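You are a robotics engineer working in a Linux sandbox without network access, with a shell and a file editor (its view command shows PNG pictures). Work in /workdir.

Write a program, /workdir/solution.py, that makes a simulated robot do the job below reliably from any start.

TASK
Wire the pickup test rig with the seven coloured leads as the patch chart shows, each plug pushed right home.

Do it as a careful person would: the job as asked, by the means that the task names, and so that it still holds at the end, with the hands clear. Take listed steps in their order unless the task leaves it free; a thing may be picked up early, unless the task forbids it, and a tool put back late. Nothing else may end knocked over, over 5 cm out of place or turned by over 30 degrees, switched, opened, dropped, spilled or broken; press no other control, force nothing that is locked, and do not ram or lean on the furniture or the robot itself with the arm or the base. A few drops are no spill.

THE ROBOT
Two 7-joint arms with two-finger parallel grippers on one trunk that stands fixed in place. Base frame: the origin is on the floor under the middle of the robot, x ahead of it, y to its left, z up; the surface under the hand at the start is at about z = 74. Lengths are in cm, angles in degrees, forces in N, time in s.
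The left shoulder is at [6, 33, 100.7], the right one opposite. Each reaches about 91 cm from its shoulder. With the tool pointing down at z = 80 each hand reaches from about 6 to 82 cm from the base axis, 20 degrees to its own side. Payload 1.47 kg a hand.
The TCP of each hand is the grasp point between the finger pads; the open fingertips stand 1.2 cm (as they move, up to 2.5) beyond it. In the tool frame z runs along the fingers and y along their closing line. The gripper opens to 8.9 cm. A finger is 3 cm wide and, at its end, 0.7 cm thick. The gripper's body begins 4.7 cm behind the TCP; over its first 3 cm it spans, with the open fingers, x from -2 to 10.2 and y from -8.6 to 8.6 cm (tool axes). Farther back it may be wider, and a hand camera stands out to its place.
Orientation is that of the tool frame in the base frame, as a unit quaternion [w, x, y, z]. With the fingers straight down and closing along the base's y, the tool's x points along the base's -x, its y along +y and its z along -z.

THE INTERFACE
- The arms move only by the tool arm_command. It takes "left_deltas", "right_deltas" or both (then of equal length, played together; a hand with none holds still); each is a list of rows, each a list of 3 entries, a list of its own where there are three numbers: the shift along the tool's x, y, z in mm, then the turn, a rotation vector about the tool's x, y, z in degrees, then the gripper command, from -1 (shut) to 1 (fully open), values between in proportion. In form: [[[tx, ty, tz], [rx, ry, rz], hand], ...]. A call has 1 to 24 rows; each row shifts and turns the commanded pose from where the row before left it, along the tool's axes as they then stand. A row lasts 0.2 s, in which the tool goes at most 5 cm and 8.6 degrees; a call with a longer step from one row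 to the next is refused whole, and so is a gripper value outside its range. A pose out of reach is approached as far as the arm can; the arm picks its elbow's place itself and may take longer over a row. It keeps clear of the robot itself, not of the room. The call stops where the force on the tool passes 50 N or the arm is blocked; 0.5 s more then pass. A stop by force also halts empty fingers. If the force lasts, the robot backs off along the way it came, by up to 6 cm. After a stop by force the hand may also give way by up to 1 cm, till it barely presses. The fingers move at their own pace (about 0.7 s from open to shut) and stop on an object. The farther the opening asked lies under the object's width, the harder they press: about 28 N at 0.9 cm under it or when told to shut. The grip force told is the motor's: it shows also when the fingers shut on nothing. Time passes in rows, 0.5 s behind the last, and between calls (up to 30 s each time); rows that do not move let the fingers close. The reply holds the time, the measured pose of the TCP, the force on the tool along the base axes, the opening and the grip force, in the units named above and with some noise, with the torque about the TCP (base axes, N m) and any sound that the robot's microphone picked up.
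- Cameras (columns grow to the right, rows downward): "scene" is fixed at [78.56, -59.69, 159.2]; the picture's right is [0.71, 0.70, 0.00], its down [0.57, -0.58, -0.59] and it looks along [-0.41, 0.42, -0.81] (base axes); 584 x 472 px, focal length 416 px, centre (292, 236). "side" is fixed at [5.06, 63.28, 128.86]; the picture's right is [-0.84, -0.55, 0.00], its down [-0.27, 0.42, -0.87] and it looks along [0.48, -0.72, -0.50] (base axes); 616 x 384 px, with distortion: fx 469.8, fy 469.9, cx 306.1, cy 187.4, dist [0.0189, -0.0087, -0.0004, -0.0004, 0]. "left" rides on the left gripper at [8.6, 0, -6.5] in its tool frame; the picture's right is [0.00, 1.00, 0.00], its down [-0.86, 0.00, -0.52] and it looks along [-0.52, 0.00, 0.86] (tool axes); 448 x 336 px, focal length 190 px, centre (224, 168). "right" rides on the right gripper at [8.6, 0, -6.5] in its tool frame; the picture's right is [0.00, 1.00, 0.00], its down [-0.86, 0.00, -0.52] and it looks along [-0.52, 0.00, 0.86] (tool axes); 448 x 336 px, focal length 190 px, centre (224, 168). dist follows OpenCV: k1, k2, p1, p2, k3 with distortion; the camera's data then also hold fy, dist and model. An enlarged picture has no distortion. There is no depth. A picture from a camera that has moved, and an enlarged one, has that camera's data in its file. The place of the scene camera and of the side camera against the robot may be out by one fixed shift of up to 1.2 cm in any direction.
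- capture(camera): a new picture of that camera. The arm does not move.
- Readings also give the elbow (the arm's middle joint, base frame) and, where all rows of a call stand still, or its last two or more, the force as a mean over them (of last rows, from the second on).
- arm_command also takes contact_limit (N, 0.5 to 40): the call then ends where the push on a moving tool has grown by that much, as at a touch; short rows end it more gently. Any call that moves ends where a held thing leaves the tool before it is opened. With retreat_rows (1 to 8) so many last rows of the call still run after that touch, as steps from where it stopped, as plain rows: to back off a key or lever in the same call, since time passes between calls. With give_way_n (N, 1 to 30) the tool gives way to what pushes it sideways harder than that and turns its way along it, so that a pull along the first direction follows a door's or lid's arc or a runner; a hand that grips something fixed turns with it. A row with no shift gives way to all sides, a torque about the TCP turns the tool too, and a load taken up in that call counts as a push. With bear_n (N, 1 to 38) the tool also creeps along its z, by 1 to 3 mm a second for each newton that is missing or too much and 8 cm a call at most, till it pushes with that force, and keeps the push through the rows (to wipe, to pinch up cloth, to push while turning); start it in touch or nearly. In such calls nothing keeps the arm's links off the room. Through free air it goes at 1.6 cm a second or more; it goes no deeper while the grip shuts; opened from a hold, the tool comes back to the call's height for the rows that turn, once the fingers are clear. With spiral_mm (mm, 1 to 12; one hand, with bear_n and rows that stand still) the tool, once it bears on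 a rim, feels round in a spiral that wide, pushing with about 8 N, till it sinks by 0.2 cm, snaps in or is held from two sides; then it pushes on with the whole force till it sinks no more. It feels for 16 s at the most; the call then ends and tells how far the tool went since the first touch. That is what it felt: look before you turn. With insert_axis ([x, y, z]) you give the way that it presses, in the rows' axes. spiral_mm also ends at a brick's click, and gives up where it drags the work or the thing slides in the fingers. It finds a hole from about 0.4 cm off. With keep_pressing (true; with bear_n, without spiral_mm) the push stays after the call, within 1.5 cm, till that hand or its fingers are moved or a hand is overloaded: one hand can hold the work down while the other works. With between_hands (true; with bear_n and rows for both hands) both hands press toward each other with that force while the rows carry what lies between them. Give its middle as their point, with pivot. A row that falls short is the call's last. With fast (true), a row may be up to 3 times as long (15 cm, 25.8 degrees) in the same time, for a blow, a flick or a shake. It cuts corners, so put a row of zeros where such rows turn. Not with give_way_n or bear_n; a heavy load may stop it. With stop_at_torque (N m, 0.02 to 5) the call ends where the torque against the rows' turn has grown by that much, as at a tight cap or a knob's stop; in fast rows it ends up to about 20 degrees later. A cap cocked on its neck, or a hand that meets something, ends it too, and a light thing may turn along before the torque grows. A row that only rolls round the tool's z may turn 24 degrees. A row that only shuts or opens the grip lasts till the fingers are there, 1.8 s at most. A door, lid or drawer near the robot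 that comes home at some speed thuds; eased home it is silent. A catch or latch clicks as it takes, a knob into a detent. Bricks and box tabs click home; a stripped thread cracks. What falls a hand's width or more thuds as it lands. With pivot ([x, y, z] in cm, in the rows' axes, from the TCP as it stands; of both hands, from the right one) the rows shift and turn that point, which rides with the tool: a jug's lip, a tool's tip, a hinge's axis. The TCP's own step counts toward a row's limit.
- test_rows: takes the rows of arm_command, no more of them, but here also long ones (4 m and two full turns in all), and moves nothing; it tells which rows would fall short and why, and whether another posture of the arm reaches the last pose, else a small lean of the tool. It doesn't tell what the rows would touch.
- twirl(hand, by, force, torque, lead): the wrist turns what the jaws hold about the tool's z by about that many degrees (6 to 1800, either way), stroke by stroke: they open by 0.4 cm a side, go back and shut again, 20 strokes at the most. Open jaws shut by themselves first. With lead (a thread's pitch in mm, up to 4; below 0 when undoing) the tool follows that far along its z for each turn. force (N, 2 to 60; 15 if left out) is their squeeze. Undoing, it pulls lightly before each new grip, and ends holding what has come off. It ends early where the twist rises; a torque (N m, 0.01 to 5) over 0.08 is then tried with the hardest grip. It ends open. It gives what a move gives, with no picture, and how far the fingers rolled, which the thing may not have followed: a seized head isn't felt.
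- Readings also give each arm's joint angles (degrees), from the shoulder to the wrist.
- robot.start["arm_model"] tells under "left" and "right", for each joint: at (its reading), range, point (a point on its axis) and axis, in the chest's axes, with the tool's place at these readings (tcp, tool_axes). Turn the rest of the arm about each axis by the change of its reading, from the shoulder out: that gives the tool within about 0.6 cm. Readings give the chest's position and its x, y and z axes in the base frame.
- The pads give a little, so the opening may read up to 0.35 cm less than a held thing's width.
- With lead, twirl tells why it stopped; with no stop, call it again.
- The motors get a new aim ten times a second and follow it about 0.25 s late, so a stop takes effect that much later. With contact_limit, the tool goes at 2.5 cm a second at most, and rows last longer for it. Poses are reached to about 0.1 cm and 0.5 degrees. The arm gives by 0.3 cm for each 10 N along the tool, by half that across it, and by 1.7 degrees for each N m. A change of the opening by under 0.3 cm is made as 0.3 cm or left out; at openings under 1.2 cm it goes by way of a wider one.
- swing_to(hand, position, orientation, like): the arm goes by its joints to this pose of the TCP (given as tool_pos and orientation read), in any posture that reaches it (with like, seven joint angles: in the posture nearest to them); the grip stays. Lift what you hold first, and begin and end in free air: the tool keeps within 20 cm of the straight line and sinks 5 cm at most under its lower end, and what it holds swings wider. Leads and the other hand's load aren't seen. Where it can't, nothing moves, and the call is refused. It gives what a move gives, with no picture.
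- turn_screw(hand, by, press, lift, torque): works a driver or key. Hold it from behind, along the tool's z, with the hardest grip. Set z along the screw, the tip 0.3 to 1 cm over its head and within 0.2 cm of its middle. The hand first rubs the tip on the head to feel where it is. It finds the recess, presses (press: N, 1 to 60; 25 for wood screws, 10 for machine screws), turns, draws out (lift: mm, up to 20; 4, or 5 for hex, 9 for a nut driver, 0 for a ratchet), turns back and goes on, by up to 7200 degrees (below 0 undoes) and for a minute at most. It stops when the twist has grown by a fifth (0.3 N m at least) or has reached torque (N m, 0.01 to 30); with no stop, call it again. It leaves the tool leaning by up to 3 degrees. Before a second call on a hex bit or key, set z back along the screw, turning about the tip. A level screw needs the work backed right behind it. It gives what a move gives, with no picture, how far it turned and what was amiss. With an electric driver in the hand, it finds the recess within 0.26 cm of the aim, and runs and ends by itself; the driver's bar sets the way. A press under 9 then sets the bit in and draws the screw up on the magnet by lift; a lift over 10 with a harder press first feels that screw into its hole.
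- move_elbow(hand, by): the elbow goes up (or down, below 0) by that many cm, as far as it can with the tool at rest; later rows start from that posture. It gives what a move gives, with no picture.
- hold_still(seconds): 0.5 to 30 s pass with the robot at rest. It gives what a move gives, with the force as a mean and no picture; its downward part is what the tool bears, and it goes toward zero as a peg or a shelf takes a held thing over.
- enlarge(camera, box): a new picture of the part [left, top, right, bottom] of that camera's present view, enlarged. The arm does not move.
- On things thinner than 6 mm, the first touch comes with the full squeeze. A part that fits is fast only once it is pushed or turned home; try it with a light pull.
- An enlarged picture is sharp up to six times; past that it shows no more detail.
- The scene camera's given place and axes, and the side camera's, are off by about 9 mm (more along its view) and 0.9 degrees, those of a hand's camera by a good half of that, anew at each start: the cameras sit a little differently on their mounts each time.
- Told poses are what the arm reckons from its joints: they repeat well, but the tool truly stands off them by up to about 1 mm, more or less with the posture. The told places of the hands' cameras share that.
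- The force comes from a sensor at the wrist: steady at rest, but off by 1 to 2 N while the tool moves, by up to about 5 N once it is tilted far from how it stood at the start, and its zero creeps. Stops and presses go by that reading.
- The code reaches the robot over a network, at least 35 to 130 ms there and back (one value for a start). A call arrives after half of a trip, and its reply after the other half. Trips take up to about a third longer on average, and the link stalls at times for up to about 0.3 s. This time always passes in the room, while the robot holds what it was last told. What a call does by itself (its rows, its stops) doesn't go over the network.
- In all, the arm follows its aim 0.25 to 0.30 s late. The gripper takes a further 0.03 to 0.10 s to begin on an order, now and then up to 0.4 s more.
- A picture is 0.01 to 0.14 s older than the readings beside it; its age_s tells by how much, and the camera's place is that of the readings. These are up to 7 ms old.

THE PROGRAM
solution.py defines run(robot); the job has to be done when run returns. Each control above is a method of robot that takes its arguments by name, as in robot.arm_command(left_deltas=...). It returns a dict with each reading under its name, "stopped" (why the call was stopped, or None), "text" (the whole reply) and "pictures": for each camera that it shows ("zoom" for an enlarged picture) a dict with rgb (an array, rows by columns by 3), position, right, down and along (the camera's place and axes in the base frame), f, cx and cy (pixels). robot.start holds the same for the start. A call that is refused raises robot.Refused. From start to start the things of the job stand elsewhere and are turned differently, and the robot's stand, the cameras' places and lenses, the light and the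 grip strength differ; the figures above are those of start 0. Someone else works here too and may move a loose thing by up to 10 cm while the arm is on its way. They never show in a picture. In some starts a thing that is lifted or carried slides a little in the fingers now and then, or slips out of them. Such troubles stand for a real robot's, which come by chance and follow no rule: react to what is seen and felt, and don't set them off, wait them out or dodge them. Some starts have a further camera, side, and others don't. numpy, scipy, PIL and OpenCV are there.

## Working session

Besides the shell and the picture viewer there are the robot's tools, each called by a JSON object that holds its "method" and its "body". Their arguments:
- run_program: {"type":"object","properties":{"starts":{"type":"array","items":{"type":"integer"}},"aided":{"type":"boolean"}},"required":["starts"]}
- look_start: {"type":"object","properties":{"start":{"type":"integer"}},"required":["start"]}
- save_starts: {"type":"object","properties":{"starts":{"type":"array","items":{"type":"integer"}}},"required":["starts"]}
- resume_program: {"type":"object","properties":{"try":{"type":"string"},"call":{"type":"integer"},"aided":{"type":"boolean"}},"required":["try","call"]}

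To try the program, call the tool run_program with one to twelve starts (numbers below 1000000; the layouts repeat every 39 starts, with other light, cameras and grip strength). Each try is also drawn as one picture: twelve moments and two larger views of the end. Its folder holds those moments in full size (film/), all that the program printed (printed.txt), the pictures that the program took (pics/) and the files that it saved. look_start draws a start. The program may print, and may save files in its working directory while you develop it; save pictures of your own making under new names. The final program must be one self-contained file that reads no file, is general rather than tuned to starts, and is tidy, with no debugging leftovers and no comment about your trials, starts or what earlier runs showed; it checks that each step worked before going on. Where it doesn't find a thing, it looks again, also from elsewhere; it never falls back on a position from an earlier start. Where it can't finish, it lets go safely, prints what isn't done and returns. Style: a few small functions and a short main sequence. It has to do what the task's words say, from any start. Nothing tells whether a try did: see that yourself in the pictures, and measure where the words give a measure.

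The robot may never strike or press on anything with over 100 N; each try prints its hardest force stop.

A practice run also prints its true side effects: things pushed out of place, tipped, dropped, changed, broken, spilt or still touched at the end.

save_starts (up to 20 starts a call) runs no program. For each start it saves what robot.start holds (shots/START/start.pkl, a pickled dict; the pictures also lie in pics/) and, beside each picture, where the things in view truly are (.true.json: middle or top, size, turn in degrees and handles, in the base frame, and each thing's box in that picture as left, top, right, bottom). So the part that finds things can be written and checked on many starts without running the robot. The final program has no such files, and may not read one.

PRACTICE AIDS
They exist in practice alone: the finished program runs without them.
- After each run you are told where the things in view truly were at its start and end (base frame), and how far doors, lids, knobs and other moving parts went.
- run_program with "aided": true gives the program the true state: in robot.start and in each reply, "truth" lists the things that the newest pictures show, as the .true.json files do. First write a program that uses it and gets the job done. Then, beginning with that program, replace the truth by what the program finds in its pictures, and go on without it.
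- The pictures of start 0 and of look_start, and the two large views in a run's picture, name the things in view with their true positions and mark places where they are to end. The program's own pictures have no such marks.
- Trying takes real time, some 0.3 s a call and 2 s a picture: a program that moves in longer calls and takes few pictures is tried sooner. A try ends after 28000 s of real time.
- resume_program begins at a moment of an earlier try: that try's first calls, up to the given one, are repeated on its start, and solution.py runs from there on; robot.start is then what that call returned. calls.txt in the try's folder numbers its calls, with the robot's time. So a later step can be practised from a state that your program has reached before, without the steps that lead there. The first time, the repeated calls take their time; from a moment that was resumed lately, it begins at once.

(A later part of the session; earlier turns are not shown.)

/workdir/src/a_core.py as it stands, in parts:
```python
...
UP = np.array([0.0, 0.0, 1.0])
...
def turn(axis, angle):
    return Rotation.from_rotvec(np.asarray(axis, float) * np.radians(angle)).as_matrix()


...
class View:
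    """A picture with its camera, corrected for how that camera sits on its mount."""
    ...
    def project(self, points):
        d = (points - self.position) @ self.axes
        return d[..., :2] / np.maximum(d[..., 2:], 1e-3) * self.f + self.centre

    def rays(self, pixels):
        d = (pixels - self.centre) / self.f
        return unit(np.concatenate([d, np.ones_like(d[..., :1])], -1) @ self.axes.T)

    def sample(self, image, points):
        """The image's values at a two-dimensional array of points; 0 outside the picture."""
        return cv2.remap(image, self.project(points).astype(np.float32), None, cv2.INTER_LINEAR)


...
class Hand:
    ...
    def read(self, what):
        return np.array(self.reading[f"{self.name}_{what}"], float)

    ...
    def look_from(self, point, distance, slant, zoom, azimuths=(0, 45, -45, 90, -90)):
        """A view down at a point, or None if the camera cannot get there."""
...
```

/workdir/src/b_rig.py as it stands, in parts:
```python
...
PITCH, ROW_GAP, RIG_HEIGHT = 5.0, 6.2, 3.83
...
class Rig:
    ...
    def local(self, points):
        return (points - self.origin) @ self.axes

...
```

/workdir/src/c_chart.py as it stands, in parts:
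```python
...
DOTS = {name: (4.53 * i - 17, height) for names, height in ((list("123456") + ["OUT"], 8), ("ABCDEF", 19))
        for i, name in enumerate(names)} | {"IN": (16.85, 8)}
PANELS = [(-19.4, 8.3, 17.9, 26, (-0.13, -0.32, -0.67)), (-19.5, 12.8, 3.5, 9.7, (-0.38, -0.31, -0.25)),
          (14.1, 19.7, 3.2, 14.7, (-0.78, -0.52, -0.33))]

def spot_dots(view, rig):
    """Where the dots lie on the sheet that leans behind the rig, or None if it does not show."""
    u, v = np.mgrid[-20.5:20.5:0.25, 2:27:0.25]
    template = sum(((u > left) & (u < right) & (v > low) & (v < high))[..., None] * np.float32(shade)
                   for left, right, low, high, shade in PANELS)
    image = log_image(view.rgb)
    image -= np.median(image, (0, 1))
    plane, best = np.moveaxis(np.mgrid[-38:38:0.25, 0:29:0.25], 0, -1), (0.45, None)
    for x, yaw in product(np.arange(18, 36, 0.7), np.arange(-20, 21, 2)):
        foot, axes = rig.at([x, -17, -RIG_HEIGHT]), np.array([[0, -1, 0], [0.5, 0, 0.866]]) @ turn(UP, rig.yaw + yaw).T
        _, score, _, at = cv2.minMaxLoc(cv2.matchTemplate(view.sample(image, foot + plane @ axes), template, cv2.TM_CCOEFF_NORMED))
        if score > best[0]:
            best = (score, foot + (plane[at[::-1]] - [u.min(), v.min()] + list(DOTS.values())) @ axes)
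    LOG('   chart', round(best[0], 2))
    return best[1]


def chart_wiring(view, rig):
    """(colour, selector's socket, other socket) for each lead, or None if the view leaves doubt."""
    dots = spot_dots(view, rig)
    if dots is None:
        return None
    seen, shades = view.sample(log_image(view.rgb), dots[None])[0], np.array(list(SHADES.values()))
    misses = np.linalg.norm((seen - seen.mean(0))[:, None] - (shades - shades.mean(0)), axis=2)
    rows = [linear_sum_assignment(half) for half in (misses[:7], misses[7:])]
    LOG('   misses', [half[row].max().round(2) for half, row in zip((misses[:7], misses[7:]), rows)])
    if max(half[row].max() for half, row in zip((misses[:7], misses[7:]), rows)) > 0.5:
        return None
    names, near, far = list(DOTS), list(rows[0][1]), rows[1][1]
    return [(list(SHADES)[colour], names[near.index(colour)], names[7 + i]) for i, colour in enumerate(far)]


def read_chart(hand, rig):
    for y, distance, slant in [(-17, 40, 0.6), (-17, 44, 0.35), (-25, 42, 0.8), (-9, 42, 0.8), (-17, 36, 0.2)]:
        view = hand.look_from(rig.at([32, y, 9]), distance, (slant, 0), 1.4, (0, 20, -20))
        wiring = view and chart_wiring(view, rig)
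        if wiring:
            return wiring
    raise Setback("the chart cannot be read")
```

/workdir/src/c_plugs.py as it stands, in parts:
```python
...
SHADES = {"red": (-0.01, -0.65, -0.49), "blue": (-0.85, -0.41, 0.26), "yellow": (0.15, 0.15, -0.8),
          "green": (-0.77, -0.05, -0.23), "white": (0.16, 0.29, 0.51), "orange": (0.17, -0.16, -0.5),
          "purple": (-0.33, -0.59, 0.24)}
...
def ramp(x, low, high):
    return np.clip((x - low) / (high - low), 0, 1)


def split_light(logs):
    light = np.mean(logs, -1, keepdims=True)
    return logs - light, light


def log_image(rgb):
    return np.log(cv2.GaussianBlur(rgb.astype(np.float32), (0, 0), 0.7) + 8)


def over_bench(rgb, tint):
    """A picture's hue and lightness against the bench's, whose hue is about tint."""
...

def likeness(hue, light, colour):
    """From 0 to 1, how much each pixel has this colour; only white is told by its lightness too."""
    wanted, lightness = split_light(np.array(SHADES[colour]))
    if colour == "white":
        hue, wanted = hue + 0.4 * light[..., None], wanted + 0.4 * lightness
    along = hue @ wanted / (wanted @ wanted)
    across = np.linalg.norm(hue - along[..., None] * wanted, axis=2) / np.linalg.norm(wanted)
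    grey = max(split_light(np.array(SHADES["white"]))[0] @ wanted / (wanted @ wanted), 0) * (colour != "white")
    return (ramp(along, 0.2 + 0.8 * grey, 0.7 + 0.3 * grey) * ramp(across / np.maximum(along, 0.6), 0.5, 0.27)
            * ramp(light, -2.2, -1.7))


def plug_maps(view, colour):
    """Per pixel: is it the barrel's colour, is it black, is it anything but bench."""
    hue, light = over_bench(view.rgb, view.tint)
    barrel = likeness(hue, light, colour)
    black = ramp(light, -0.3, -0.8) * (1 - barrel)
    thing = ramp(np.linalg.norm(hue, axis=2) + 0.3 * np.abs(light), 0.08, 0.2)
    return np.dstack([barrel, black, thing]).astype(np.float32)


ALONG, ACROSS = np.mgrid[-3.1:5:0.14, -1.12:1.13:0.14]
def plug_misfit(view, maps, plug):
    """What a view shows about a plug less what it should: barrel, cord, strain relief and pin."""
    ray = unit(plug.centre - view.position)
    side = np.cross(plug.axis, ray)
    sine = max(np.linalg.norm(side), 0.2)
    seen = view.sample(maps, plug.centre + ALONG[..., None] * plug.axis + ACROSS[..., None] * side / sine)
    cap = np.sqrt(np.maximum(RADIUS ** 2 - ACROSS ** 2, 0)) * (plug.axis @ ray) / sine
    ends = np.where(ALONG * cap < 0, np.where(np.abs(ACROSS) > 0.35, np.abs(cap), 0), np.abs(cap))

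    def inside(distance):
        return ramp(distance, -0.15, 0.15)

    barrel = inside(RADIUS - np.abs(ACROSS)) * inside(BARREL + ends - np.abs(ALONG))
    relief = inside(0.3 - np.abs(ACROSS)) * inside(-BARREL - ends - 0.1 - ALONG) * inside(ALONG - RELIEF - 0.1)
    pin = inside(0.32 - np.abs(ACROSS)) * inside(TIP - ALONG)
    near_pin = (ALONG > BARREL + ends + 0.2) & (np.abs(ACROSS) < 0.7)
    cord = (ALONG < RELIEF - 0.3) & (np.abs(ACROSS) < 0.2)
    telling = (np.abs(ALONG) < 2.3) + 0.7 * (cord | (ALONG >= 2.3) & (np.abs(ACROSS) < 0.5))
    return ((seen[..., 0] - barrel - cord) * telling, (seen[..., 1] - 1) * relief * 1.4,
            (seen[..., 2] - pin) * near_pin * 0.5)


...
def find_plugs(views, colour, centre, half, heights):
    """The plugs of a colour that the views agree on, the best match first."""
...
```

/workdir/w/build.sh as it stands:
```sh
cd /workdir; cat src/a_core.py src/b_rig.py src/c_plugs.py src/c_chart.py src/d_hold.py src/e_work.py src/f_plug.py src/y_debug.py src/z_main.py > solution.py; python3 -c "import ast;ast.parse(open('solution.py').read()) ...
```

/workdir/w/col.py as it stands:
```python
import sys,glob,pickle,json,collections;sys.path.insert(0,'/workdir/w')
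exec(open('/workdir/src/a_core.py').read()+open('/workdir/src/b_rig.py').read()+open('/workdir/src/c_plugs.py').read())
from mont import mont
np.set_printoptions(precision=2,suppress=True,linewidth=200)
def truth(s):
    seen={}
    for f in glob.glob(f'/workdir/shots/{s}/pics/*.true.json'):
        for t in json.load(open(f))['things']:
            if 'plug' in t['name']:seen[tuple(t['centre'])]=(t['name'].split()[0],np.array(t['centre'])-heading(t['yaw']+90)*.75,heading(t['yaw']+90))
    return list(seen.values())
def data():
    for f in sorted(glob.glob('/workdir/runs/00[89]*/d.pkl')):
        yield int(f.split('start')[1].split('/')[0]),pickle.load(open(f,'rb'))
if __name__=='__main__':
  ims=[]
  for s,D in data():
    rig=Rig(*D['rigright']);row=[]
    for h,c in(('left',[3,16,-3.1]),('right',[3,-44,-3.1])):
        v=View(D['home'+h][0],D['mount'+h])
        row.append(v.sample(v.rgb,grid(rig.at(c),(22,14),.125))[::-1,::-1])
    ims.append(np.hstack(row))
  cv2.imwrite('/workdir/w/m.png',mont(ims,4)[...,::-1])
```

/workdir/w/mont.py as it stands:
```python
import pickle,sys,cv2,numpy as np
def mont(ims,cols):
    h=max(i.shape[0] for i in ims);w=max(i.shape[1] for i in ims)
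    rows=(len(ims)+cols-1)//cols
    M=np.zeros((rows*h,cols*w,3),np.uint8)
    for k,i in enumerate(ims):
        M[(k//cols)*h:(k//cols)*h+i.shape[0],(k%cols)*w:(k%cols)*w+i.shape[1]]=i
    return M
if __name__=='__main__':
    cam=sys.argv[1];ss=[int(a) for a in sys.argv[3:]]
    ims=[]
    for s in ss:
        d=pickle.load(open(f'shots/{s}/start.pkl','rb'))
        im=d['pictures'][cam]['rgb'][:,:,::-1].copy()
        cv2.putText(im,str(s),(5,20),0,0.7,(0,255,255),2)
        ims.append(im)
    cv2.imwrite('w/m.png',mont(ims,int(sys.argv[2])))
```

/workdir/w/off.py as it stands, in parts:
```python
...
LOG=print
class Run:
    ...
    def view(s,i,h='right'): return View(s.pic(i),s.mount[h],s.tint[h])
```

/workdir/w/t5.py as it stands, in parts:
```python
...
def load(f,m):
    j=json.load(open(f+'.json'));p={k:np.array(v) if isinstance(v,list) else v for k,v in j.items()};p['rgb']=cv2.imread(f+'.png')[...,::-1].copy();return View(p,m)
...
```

View /workdir/w/m.png

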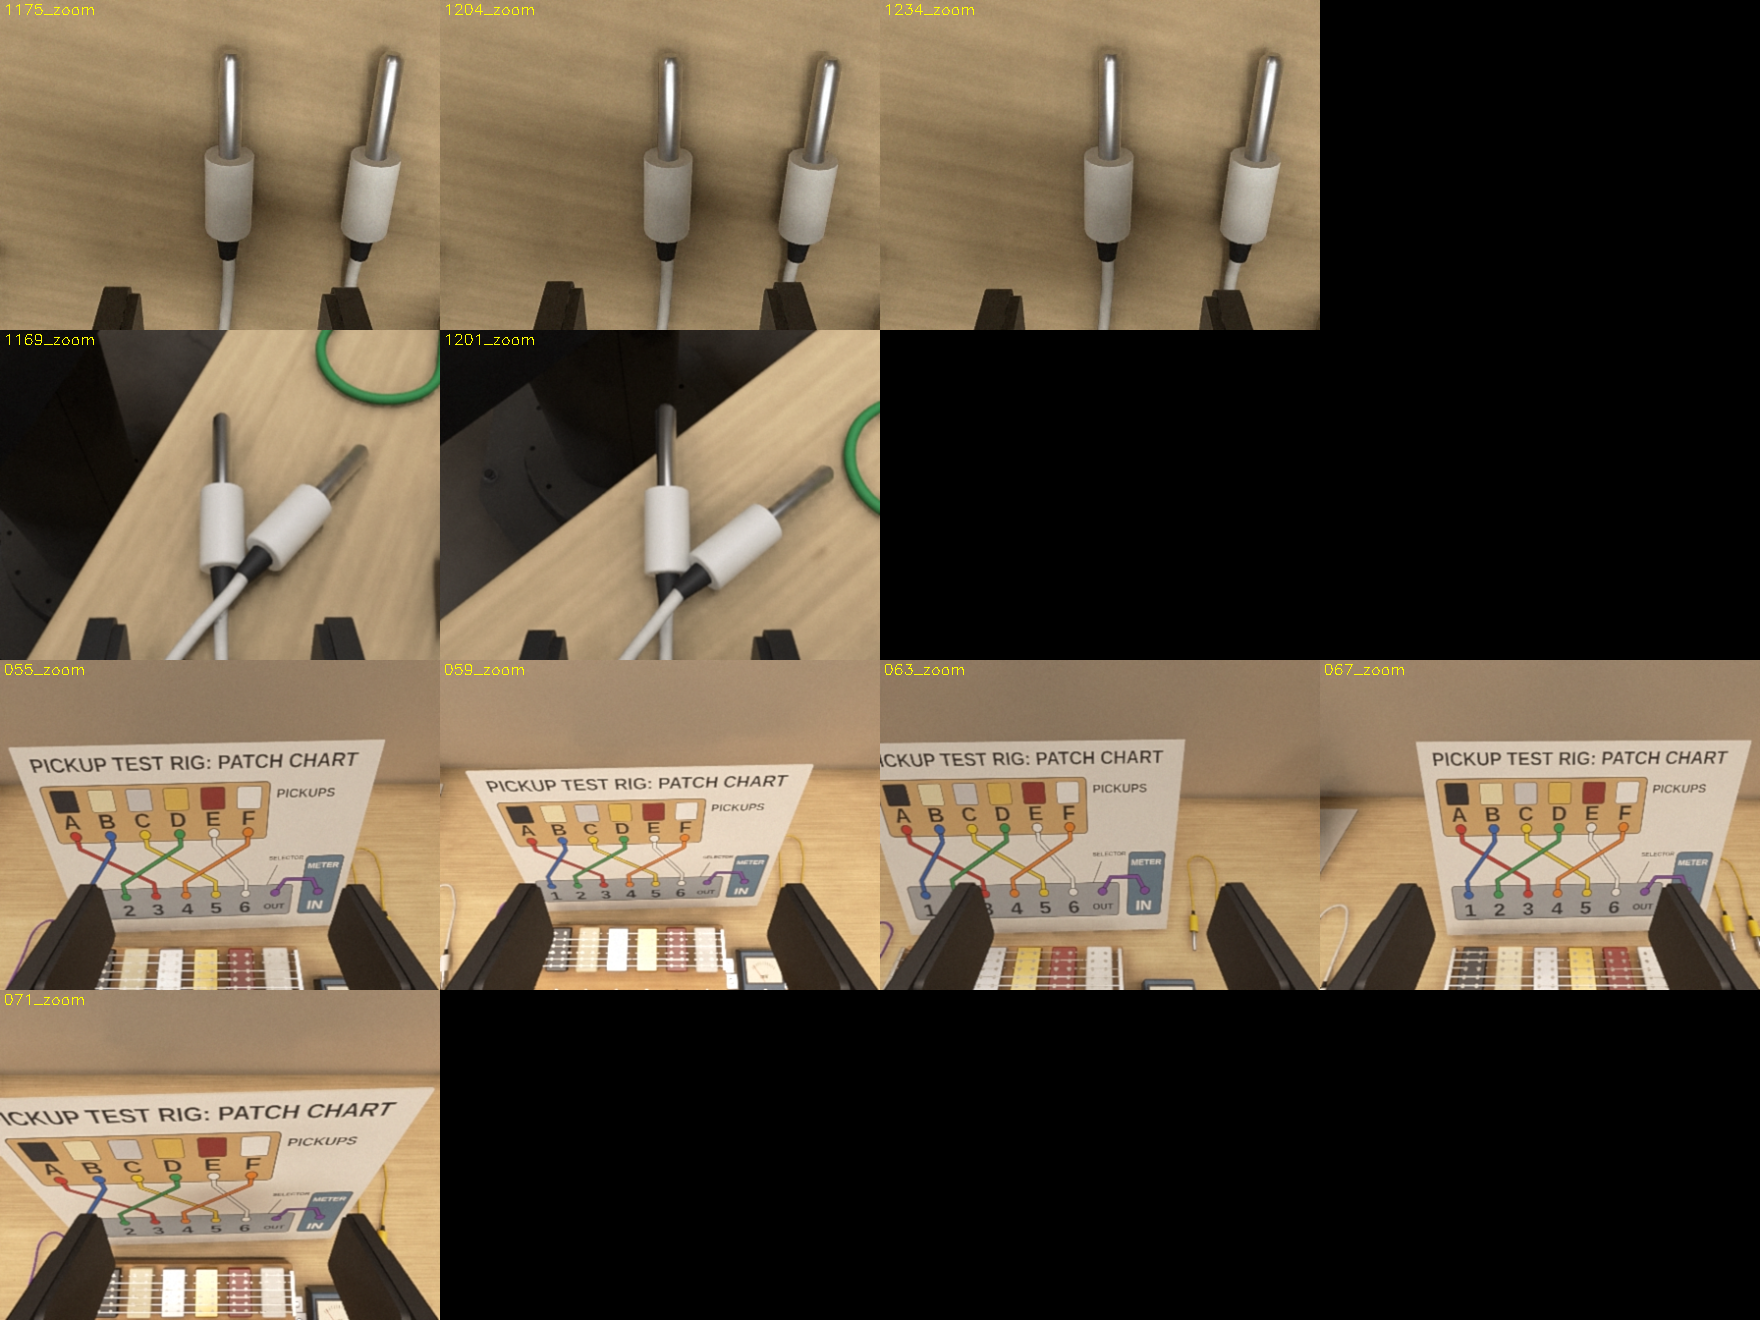

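```bash
cd /workdir && cat w/t_find.py w/base.py | head -70; cat w/ch2.py | head -30
```

```text
from col import *
import time
cols=collections.defaultdict(list)
for s,D in data():
    T=truth(s);rig=Rig(*D['rigright']);t0=time.time()
    for h,c in(('left',[3,16,-3.1]),('right',[3,-46,-3.1])):
        tint=np.median(split_light(log_image(D['home'+h][0]['rgb']))[0].reshape(-1,3),0)
        vs=[View(p,D['mount'+h],tint) for p in D['home'+h]]
        out=''
        for col in SHADES:
            F=find_plugs(vs,col,rig.at(c),(24,16),rig.table+np.arange(.7,7,.5))
            if F:out+=' '+col[:2]+':'
            for k,p in F:
                e=[(np.linalg.norm(p.centre-c_),np.degrees(np.arccos(p.axis@a))) for cc,c_,a in T if cc==col]
                e=min(e) if e else (9,0)
                out+='%.2f'%k+('(%.2f,%.0f) '%e if e[0]<2 else '[%.1f] '%p.centre[2])
                if k<.5:
                    v=vs[0];hu,li=over_bench(v.rgb,tint);n=np.cross(UP,p.axis);P=p.centre+np.linspace(-.9,.9,7)[:,None,None]*p.axis+np.linspace(-.35,.35,5)[None,:,None]*n
                    cols[col].append(np.median(v.sample((hu+li[...,None]).astype(np.float32),P).reshape(-1,3),0))
        print(s,h[0],out)
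print(time.time()-t0)
for c,L in cols.items():print(c,len(L),np.median(L,0),np.std(L,0))
import numpy as np, cv2, pickle, time
from scipy.spatial.transform import Rotation as Ro
np.set_printoptions(precision=2,suppress=True,linewidth=200)
def pose(r,h):
    q=r[h+'_orientation']
    return np.array(r[h+'_tool_pos'],float),Ro.from_quat(list(q[1:])+[q[0]]).as_matrix()
def rows_to(p,R,p1,R1,g,step=4.5,turn=8.0):
    rv=Ro.from_matrix(R.T@R1).as_rotvec()
    n=int(max(1,np.ceil(np.linalg.norm(p1-p)/step),np.ceil(np.degrees(np.linalg.norm(rv))/turn)))
    rows=[]
    for i in range(n):
        Ri=R@Ro.from_rotvec(rv*i/n).as_matrix()
        rows.append([(Ri.T@(p1-p)*10/n).tolist(),np.degrees(rv/n).tolist(),g])
    return rows
class B:
    def __init__(s,robot):
        s.r=robot;s.last=robot.start;s.g={'left':1,'right':1}
    def go(s,h,p1,R1=None,g=None,step=4.5,turn=8.0,**kw):
        p,R=pose(s.last,h)
        if R1 is None:R1=R
        if g is not None:s.g[h]=g
        rows=rows_to(p,R,np.array(p1,float),R1,s.g[h],step,turn)
        for i in range(0,len(rows),24):
            s.last=s.r.arm_command(**{h+'_deltas':rows[i:i+24]},**kw)
            if s.last['stopped']:print('STOP',s.last['stopped']);break
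        return s.last
DOWN=np.array([[-1,0,0],[0,1,0],[0,0,-1.]])
def ori(yaw=0,pitch=0):
    return Ro.from_euler('z',yaw,degrees=True).as_matrix()@DOWN@Ro.from_euler('y',pitch,degrees=True).as_matrix()
def proj(c,P):
    d=np.asarray(P,float)-c['position']
    z=d@c['along']
    return np.stack([c['cx']+c['f']*(d@c['right'])/z,c['cy']+c['f']*(d@c['down'])/z],-1)
def frame(z,x):
    z=np.array(z,float);z/=np.linalg.norm(z);x=np.array(x,float);x-=z*(x@z);x/=np.linalg.norm(x)
    return np.stack([x,np.cross(z,x),z],1)
def quat(R):
    q=Ro.from_matrix(R).as_quat();return [q[3],q[0],q[1],q[2]]
def camof(r,h):
    p,R=pose(r,h)
    return dict(position=p+R@[8.6,0,-6.5],right=R@[0,1,0],down=R@[-.8556,0,-.5176],along=R@[-.5176,0,.8556],f=190.1,cx=224,cy=168)
def zoom_at(robot,r,h,P,k):
    u=proj(camof(r,h),P);w,hh=224/k,168/k
    u=np.clip(u,[w,hh],[448-w,336-hh])
    return robot.enlarge(camera=h,box=[u[0]-w,u[1]-hh,u[0]+w,u[1]+hh])['pictures']['zoom']
def swing(b,h,p,R,**kw):
    b.last=b.r.swing_to(hand=h,position=list(map(float,p)),orientation=list(map(float,quat(R))),**kw);return b.last
def look_pose(target,dist,yaw,tilt,side=0):
exec(open('w/off.py').read())
import pickle,time
d=pickle.load(open('runs/009_start5/d.pkl','rb'))
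v=View(d['chart'],d['mountright']);rig=Rig(*d['rigright']);p=spot_dots(v,rig);print(rig.local(p)[[0,6,7,13]],d['mountright'])
im=cv2.resize(v.rgb[...,::-1],None,fx=2,fy=2)
for q in v.project(p):cv2.circle(im,tuple((q*2).astype(int)),3,(255,255,0),-1)
cv2.imwrite('w/m.png',im)
```

```bash
cd /workdir && cat > w/t9.py <<'EOF'
exec(open('/workdir/w/off.py').read())
R=Run('027_start11')
for i in (1175,):
    v=R.view(i,'left'); hue,light=over_bench(v.rgb,v.tint)
    for (x,y) in [(233,200),(215,200),(252,200),(233,158),(380,205),(234,100),(232,290),(233,255),(270,200),(150,200)]:
        print(i,x,y,v.rgb[y,x],hue[y,x],round(float(light[y,x]),2))
print(split_light(np.array(SHADES['white'])))
R=Run('027_start0')
v=R.view(1201,'right'); hue,light=over_bench(v.rgb,v.tint)
for (x,y) in [(231,205),(215,205),(300,220),(230,130),(60,60),(350,100)]: print(x,y,v.rgb[y,x],hue[y,x],round(float(light[y,x]),2))
R=Run('032')
v=R.view(140,'left'); hue,light=over_bench(v.rgb,v.tint)
for (x,y) in [(330,100),(300,100),(20,250),(60,100),(110,200),(30,280)]: print('032',x,y,v.rgb[y,x],hue[y,x],round(float(light[y,x]),2))
R=Run('027_start21')
for i in (55,59,63,67,71): print(i,chart_wiring(R.view(i),R.rig))
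v=R.view(59)
for px in [(118,245),(320,240),(28,113),(382,107)]:
    r=v.rays(np.array(px,float)); print(R.rig.local(v.position+r*(74-v.position[2])/r[2]))
EOF
python3 w/t9.py
```

```text
1175 233 200 [146 138 125] [-0.14 -0.03  0.17] 0.09
1175 215 200 [149 140 124] [-0.12 -0.03  0.15] 0.3
1175 252 200 [129 119 106] [-0.11 -0.03  0.14] 0.07
1175 233 158 [103  99  97] [-0.16 -0.05  0.21] -0.08
1175 380 205 [187 182 172] [-0.16 -0.03  0.19] 0.41
1175 234 100 [254 253 254] [-0.2  -0.05  0.25] 0.76
1175 232 290 [143 135 124] [-0.14 -0.04  0.17] 0.21
1175 233 255 [26 26 22] [-0.15 -0.01  0.16] -1.3
1175 270 200 [91 74 53] [ 0.04 -0.01 -0.03] -0.38
1175 150 200 [132 111  79] [ 0.01  0.   -0.02] 0.04
(array([-0.16, -0.03,  0.19]), array([0.32]))
231 205 [222 217 214] [-0.15 -0.04  0.19] 0.49
215 205 [196 190 182] [-0.14 -0.03  0.17] 0.29
300 220 [221 216 213] [-0.15 -0.04  0.19] 0.47
230 130 [172 165 159] [-0.13 -0.03  0.17] 0.1
60 60 [13 11 10] [-0.1  -0.05  0.16] -2.1
350 100 [208 184 143] [-0.01  0.01  0.01] 0.02
032 330 100 [ 92  98 101] [-0.21 -0.03  0.24] -0.3
032 300 100 [86 91 95] [-0.21 -0.04  0.25] -0.22
032 20 250 [131 132 130] [-0.16 -0.03  0.2 ] -0.03
032 60 100 [11 11 10] [-0.12 -0.02  0.14] -1.8
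032 110 200 [96 93 85] [-0.12 -0.03  0.15] -0.36
032 30 280 [32 29 24] [-0.05 -0.02  0.07] -1.36
   chart 0.49
   misses [np.float64(1.23), np.float64(0.25)]
55 None
   chart 0.61
   misses [np.float64(0.74), np.float64(0.74)]
59 None
   chart 0.49
   misses [np.float64(0.83), np.float64(0.19)]
63 None
   chart 0.55
   misses [np.float64(0.25), np.float64(0.99)]
67 None
   chart 0.45
   misses [np.float64(1.37), np.float64(0.27)]
71 None
[21.21  3.25 -3.85]
[ 22.19 -36.2   -3.85]
[50.67 28.13 -3.85]
[ 52.61 -54.66  -3.85]
```

```bash
cd /workdir && cat > w/t9.py <<'EOF'
exec(open('/workdir/w/off.py').read())
R=Run('027_start21');ims=[]
for i in (59,67):
    v=R.view(i);p=spot_dots(v,R.rig);print(R.rig.local(p)[[0,6,7,13]])
    im=cv2.resize(v.rgb[...,::-1],None,fx=2,fy=2)
    for q in v.project(p):cv2.circle(im,tuple((q*2).astype(int)),3,(255,255,0),-1)
    ims.append(im[100:])
    seen=v.sample(log_image(v.rgb),p[None])[0]; print((seen-seen.mean(0)))
print(np.array(list(SHADES.values()))-np.mean(list(SHADES.values()),0))
cv2.imwrite('w/m.png',np.hstack(ims))
EOF
python3 w/t9.py | paste -sd' ' | sed 's/  */ /g'
```

```text
 chart 0.61 [[ 23.42 1.1 1.8 ] [ 24.37 -26.06 1.8 ] [ 28.92 1.29 11.33] [ 24.6 -32.73 1.8 ]] [[-0.01 0.13 0.26] [-0.06 0.1 0.21] [-0.09 -0.05 0.08] [-0.11 -0.12 -0.1 ] [-0.01 0.03 -0.23] [ 0.13 0.25 0.35] [-0.31 -0.48 0.12] [ 0.21 0.17 -0.03] [ 0.2 0.17 0. ] [ 0.11 0.07 -0.24] [-0.2 -0.03 -0.33] [ 0.22 0.32 0.38] [ 0.27 -0.04 -0.6 ] [-0.34 -0.52 0.11]] chart 0.55 [[ 22.99 1.89 3.53] [ 23.94 -25.28 3.53] [ 28.49 2.08 13.06] [ 24.17 -31.94 3.53]] [[-0.63 -0.2 0.5 ] [-0.54 0.17 -0.04] [ 0.27 -0.51 -0.37] [ 0.39 0.03 -0.48] [ 0.4 0.39 -0.41] [ 0.43 0.54 0.77] [-0.07 -0.32 0.47] [ 0.28 -0.49 -0.38] [-0.58 -0.15 0.54] [ 0.42 0.41 -0.43] [-0.52 0.17 -0.08]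 [ 0.43 0.54 0.76] [ 0.38 0.05 -0.43] [-0.66 -0.62 -0.41]] [[ 0.2 -0.45 -0.35] [-0.64 -0.21 0.4 ] [ 0.36 0.35 -0.66] [-0.56 0.15 -0.09] [ 0.37 0.49 0.65] [ 0.38 0.04 -0.36] [-0.12 -0.39 0.38]]
```

View /workdir/w/m.png

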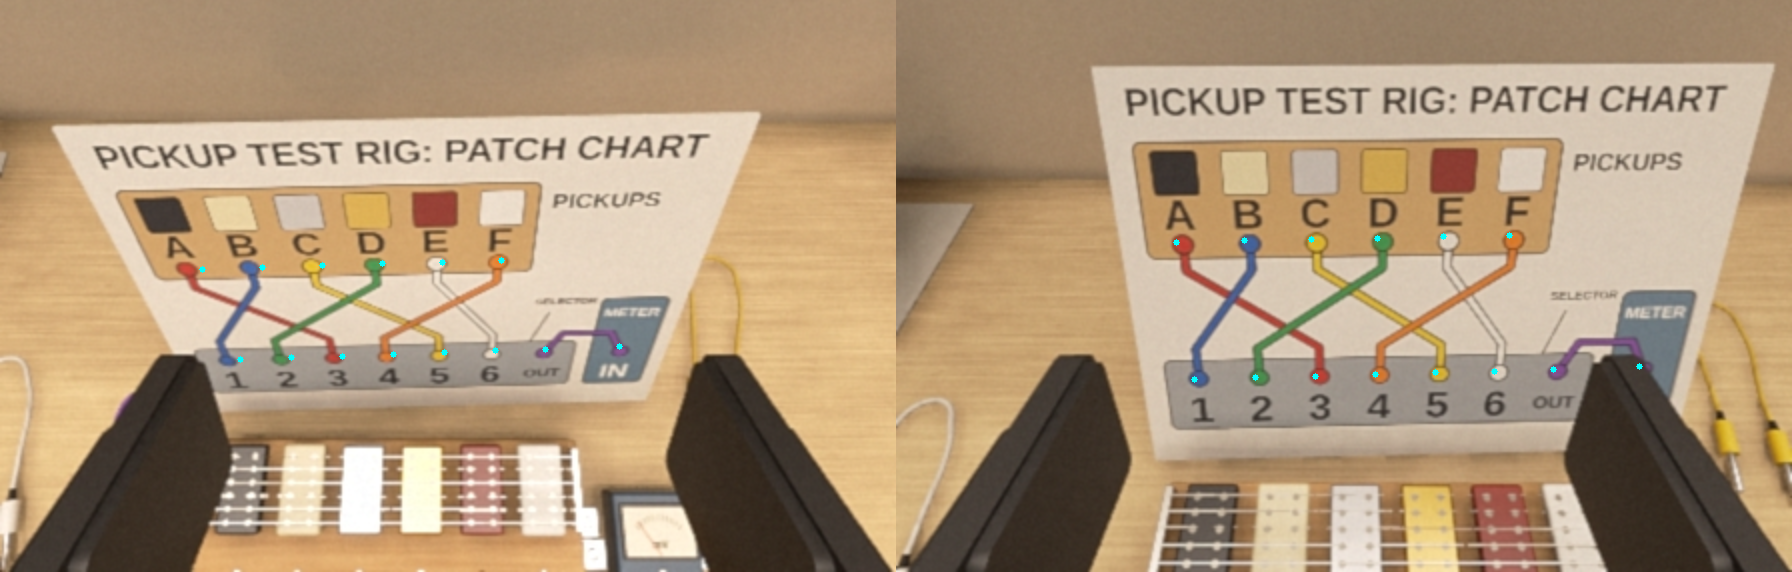

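```bash
cd /workdir && python3 - <<'EOF'
s=open('src/c_chart.py').read()
a=s.index('def spot_dots'); b=s.index('def read_chart')
s=s[:a]+'''def spot_dots(view, rig):
    """The likeliest places of the dots on the sheet that leans behind the rig."""
    u, v = np.mgrid[-20.5:20.5:0.25, 2:27:0.25]
    template = sum(((u > left) & (u < right) & (v > low) & (v < high))[..., None] * np.float32(shade)
                   for left, right, low, high, shade in PANELS)
    image = log_image(view.rgb)
    image -= np.median(image, (0, 1))
    plane, found = np.moveaxis(np.mgrid[-38:38:0.25, 1:28:0.25], 0, -1), []
    for x, yaw in product(np.arange(17, 36, 0.5), np.arange(-20, 21, 2)):
        foot, axes = rig.at([x, -17, -RIG_HEIGHT]), np.array([[0, -1, 0], [0.5, 0, 0.866]]) @ turn(UP, rig.yaw + yaw).T
        scores = cv2.matchTemplate(view.sample(image, foot + plane @ axes), template, cv2.TM_CCOEFF_NORMED)
        _, score, _, at = cv2.minMaxLoc(scores)
        found.append((score, foot + (plane[at[::-1]] - [u.min(), v.min()] + list(DOTS.values())) @ axes))
    return [dots for score, dots in sorted(found, key=lambda f: -f[0])[:30] if score > 0.35]


def chart_wiring(view, rig):
    """(colour, selector's socket, other socket) for each lead, or None if the view leaves doubt."""
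    image, shades, names = log_image(view.rgb), np.array(list(SHADES.values())), list(DOTS)
    for dots in spot_dots(view, rig):
        seen = view.sample(image, dots[None])[0]
        misses = np.linalg.norm((seen - seen.mean(0))[:, None] - (shades - shades.mean(0)), axis=2).reshape(2, 7, 7)
        near, far = (list(linear_sum_assignment(row)[1]) for row in misses)
        if max(misses[0, range(7), near].max(), misses[1, range(7), far].max()) < 0.45:
            LOG('   chart', rig.local(dots[3]), misses[0, range(7), near].max().round(2), misses[1, range(7), far].max().round(2))
            return [(list(SHADES)[colour], names[near.index(colour)], names[7 + i]) for i, colour in enumerate(far)]
    return None


'''+s[b:]
s=s.replace('''    for y, distance, slant in [(-17, 40, 0.6), (-17, 44, 0.35), (-25, 42, 0.8), (-9, 42, 0.8), (-17, 36, 0.2)]:
        view = hand.look_from(rig.at([32, y, 9]), distance, (slant, 0), 1.4, (0, 20, -20))''','''    for x, y, distance, slant in [(26, -17, 42, 0.6), (20, -17, 40, 0.5), (32, -17, 46, 0.7), (26, -25, 42, 0.8), (26, -9, 42, 0.8)]:
        view = hand.look_from(rig.at([x, y, 2]), distance, (slant, 0), 1.4, (0, 20, -20))''')
open('src/c_chart.py','w').write(s)
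s=open('src/c_plugs.py').read()
a=s.index('def likeness'); b=s.index('def plug_maps')
s=s[:a]+'''def likeness(hue, light, colour):
    """From 0 to 1, how much each pixel has this colour; white is told from grey by its lightness."""
    wanted, white = (split_light(np.array(SHADES[name]))[0] for name in (colour, "white"))
    along = hue @ wanted / (wanted @ wanted)
    across = np.linalg.norm(hue - along[..., None] * wanted, axis=2) / np.linalg.norm(wanted)
    grey, darkest = (0, -0.3) if colour == "white" else (max(white @ wanted / (wanted @ wanted), 0), -2.2)
    return (ramp(along, 0.2 + 0.8 * grey, 0.7 + 0.3 * grey) * ramp(across / np.maximum(along, 0.6), 0.5, 0.27)
            * ramp(light, darkest, darkest + 0.35))


'''+s[b:]
s=s.replace('''    telling = (np.abs(ALONG) < 2.3) + 0.7 * (cord | (ALONG >= 2.3) & (np.abs(ACROSS) < 0.5))
''','''    telling = (np.abs(ALONG) < 2.3) * (1 - 0.7 * near_pin * pin) + 0.7 * (cord | (ALONG >= 2.3) & (pin == 0) & near_pin)
''')
open('src/c_plugs.py','w').write(s)
EOF
cat > w/t9.py <<'EOF'
exec(open('/workdir/w/off.py').read())
import pickle,time
R=Run('027_start21')
for i in (55,59,63,67,71): print(i,bool(chart_wiring(R.view(i),R.rig)))
for f in sorted(glob.glob('runs/00[89]*/d.pkl')):
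    d=pickle.load(open(f,'rb')); t=time.time(); w=chart_wiring(View(d['chart'],d['mountright']),Rig(*d['rigright'])); print(f[5:17],w and ''.join(c[0]+a+b for c,a,b in w),round(time.time()-t,1))
EOF
python3 w/t9.py | paste -sd' ' | sed 's/  */ /g'; cat w/col.py | head -30
```

```text
55 False chart [ 23.45 -11.95 3.31] 0.31 0.21 59 True 63 False 67 False 71 False chart [ 25.12 -17.84 3.31] 0.16 0.24 008_start0/d r3Ab1By5Cg2Dw6Eo4FpOUTIN 4.4 chart [ 26.86 -14.74 3.53] 0.19 0.15 008_start24/ r3Ab1By5Cg2Dw6Eo4FpOUTIN 4.4 chart [ 22.75 -14.84 3.53] 0.29 0.24 009_start1/d r3Ab1By5Cg2Dw6Eo4FpOUTIN 4.4 chart [ 26.53 -13.15 3.53] 0.28 0.17 009_start10/ r3Ab1By5Cg2Dw6Eo4FpOUTIN 4.4 chart [ 27.51 -13.17 3.31] 0.27 0.22 009_start11/ r3Ab1By5Cg2Dw6Eo4FpOUTIN 4.2 chart [ 24.61 -17.48 3.31] 0.22 0.21 009_start12/ r3Ab1By5Cg2Dw6Eo4FpOUTIN 4.2 chart [31.53 -5.49 3.31] 0.19 0.28 009_start14/ r3Ab1By5Cg2Dw6Eo4FpOUTIN 4.0 chart [ 26.63 -11.34 3.31] 0.24 0.24 009_start26/ r3Ab1By5Cg2Dw6Eo4FpOUTIN 4.3 chart [ 31.39 -22.86 3.53] 0.28 0.16 009_start27/ r3Ab1By5Cg2Dw6Eo4FpOUTIN 4.3 chart [ 28.71 -17.11 3.31] 0.22 0.21 009_start3/d r3Ab1By5Cg2Dw6Eo4FpOUTIN 4.4 chart [ 23.56 -14.95 3.31] 0.27 0.18 009_start4/d r3Ab1By5Cg2Dw6Eo4FpOUTIN 4.3 chart [ 25.12 -12.84 3.31] 0.22 0.33 009_start5/d r3Ab1By5Cg2Dw6Eo4FpOUTIN 4.4
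import sys,glob,pickle,json,collections;sys.path.insert(0,'/workdir/w')
exec(open('/workdir/src/a_core.py').read()+open('/workdir/src/b_rig.py').read()+open('/workdir/src/c_plugs.py').read())
from mont import mont
np.set_printoptions(precision=2,suppress=True,linewidth=200)
def truth(s):
    seen={}
    for f in glob.glob(f'/workdir/shots/{s}/pics/*.true.json'):
        for t in json.load(open(f))['things']:
            if 'plug' in t['name']:seen[tuple(t['centre'])]=(t['name'].split()[0],np.array(t['centre'])-heading(t['yaw']+90)*.75,heading(t['yaw']+90))
    return list(seen.values())
def data():
    for f in sorted(glob.glob('/workdir/runs/00[89]*/d.pkl')):
        yield int(f.split('start')[1].split('/')[0]),pickle.load(open(f,'rb'))
if __name__=='__main__':
  ims=[]
  for s,D in data():
    rig=Rig(*D['rigright']);row=[]
    for h,c in(('left',[3,16,-3.1]),('right',[3,-44,-3.1])):
        v=View(D['home'+h][0],D['mount'+h])
        row.append(v.sample(v.rgb,grid(rig.at(c),(22,14),.125))[::-1,::-1])
    ims.append(np.hstack(row))
  cv2.imwrite('/workdir/w/m.png',mont(ims,4)[...,::-1])
```

```bash
cd /workdir && cat > w/t_find.py <<'EOF'
from col import *
import col as C
rec=[]
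def LOG(*a): rec.append(a)
C.LOG=LOG
cols=sys.argv[1:] or list(SHADES)
for s,D in data():
    T=truth(s);rig=Rig(*D['rigright']);out=''
    for h,c in(('left',[3,16,-3.1]),('right',[3,-46,-3.1])):
        tint=np.median(split_light(log_image(D['home'+h][0]['rgb']))[0].reshape(-1,3),0)
        vs=[View(p,D['mount'+h],tint) for p in D['home'+h]]
        for col in cols:
            rec.clear();F=find_plugs(vs,col,rig.at(c),(24,16),rig.table+np.arange(.7,7,.5))
            if F:out+=' '+h[0]+'/'+col[:2]+':'
            for r,p in zip(rec,F):
                e=[(np.linalg.norm(p.centre-c_),np.degrees(np.arccos(p.axis@a))) for cc,c_,a in T if cc==col]
                e=min(e) if e else (9,0)
                out+='%.2f/%.2f'%r[2:4]+('(%.1f,%.0f) '%e if e[0]<2 else '[%.1f] '%p.centre[2])
    print(s,out)
EOF
cd w && python3 t_find.py white yellow orange
```

```text
0  l/wh:0.05/0.33(0.3,1) 0.07/0.33(0.2,3)  r/wh:0.40/0.56[74.2]  r/ye:0.05/0.26[74.8] 0.05/0.25[74.7]  r/or:0.05/0.27[74.8] 0.06/0.27[74.8] 
24  l/wh:0.08/0.30(0.4,4) 0.10/0.32(0.4,1)  r/ye:0.04/0.27[74.6] 0.05/0.28[74.7]  r/or:0.09/0.28[74.7] 0.09/0.29[74.7] 
1  l/wh:0.06/0.32(0.3,2) 0.07/0.33(0.3,2)  r/ye:0.03/0.28[74.8] 0.03/0.27[74.8]  r/or:0.07/0.30[74.9] 0.08/0.31[74.8] 
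10  l/wh:0.05/0.38(0.3,1) 0.06/0.37(0.3,2)  r/ye:0.04/0.25[74.8] 0.04/0.27[74.7] 0.37/0.49[81.4]  r/or:0.06/0.29[74.7] 0.14/0.42[74.8] 
11  l/wh:0.06/0.33(0.4,3) 0.08/0.36(0.4,5)  l/or:0.39/0.72[73.9]  r/ye:0.04/0.24[74.6] 0.05/0.25[74.6]  r/or:0.07/0.29[74.5] 0.07/0.28[74.6] 
12  l/wh:0.05/0.36(0.4,1) 0.07/0.36(0.4,1) 0.35/0.55[81.2] 0.35/0.59[73.7]  r/ye:0.04/0.28[74.8] 0.04/0.30[74.8] 0.30/0.51[81.3]  r/or:0.05/0.26[74.8] 0.07/0.28[74.8] 
14  l/wh:0.07/0.33(0.6,3) 0.07/0.32(0.5,4) 0.39/0.61[73.9]  r/ye:0.05/0.26[74.9] 0.05/0.26[74.8] 0.29/0.49[81.3]  r/or:0.05/0.30[74.8] 0.07/0.32[74.8] 0.34/0.46[81.4] 
26  l/wh:0.05/0.34(0.3,6) 0.05/0.34(0.3,6)  r/ye:0.04/0.25[74.7] 0.04/0.25[74.7]  r/or:0.06/0.31[74.7] 0.09/0.32[74.7] 
27  l/wh:0.06/0.32(0.4,3) 0.24/0.40(0.5,19)  r/ye:0.05/0.26[74.7] 0.06/0.25[74.7]  r/or:0.07/0.24[74.8] 0.07/0.25[74.8] 
3  l/wh:0.05/0.34(0.2,1) 0.06/0.34(0.2,0) 0.37/0.61[74.2]  r/ye:0.07/0.31[74.9] 0.13/0.31[74.9]  r/or:0.07/0.20[74.9] 0.08/0.22[74.9] 
4  l/wh:0.06/0.37(0.2,2) 0.06/0.37(0.2,2) 0.34/0.56[81.3]  r/ye:0.07/0.28[74.8] 0.08/0.28[74.7]  r/or:0.07/0.29[74.7] 0.08/0.29[74.6] 
5  l/wh:0.07/0.30(0.4,3) 0.07/0.31(0.3,3)  r/ye:0.07/0.26[74.8] 0.07/0.27[74.8]  r/or:0.09/0.31[74.9] 0.11/0.31[74.8] 
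```

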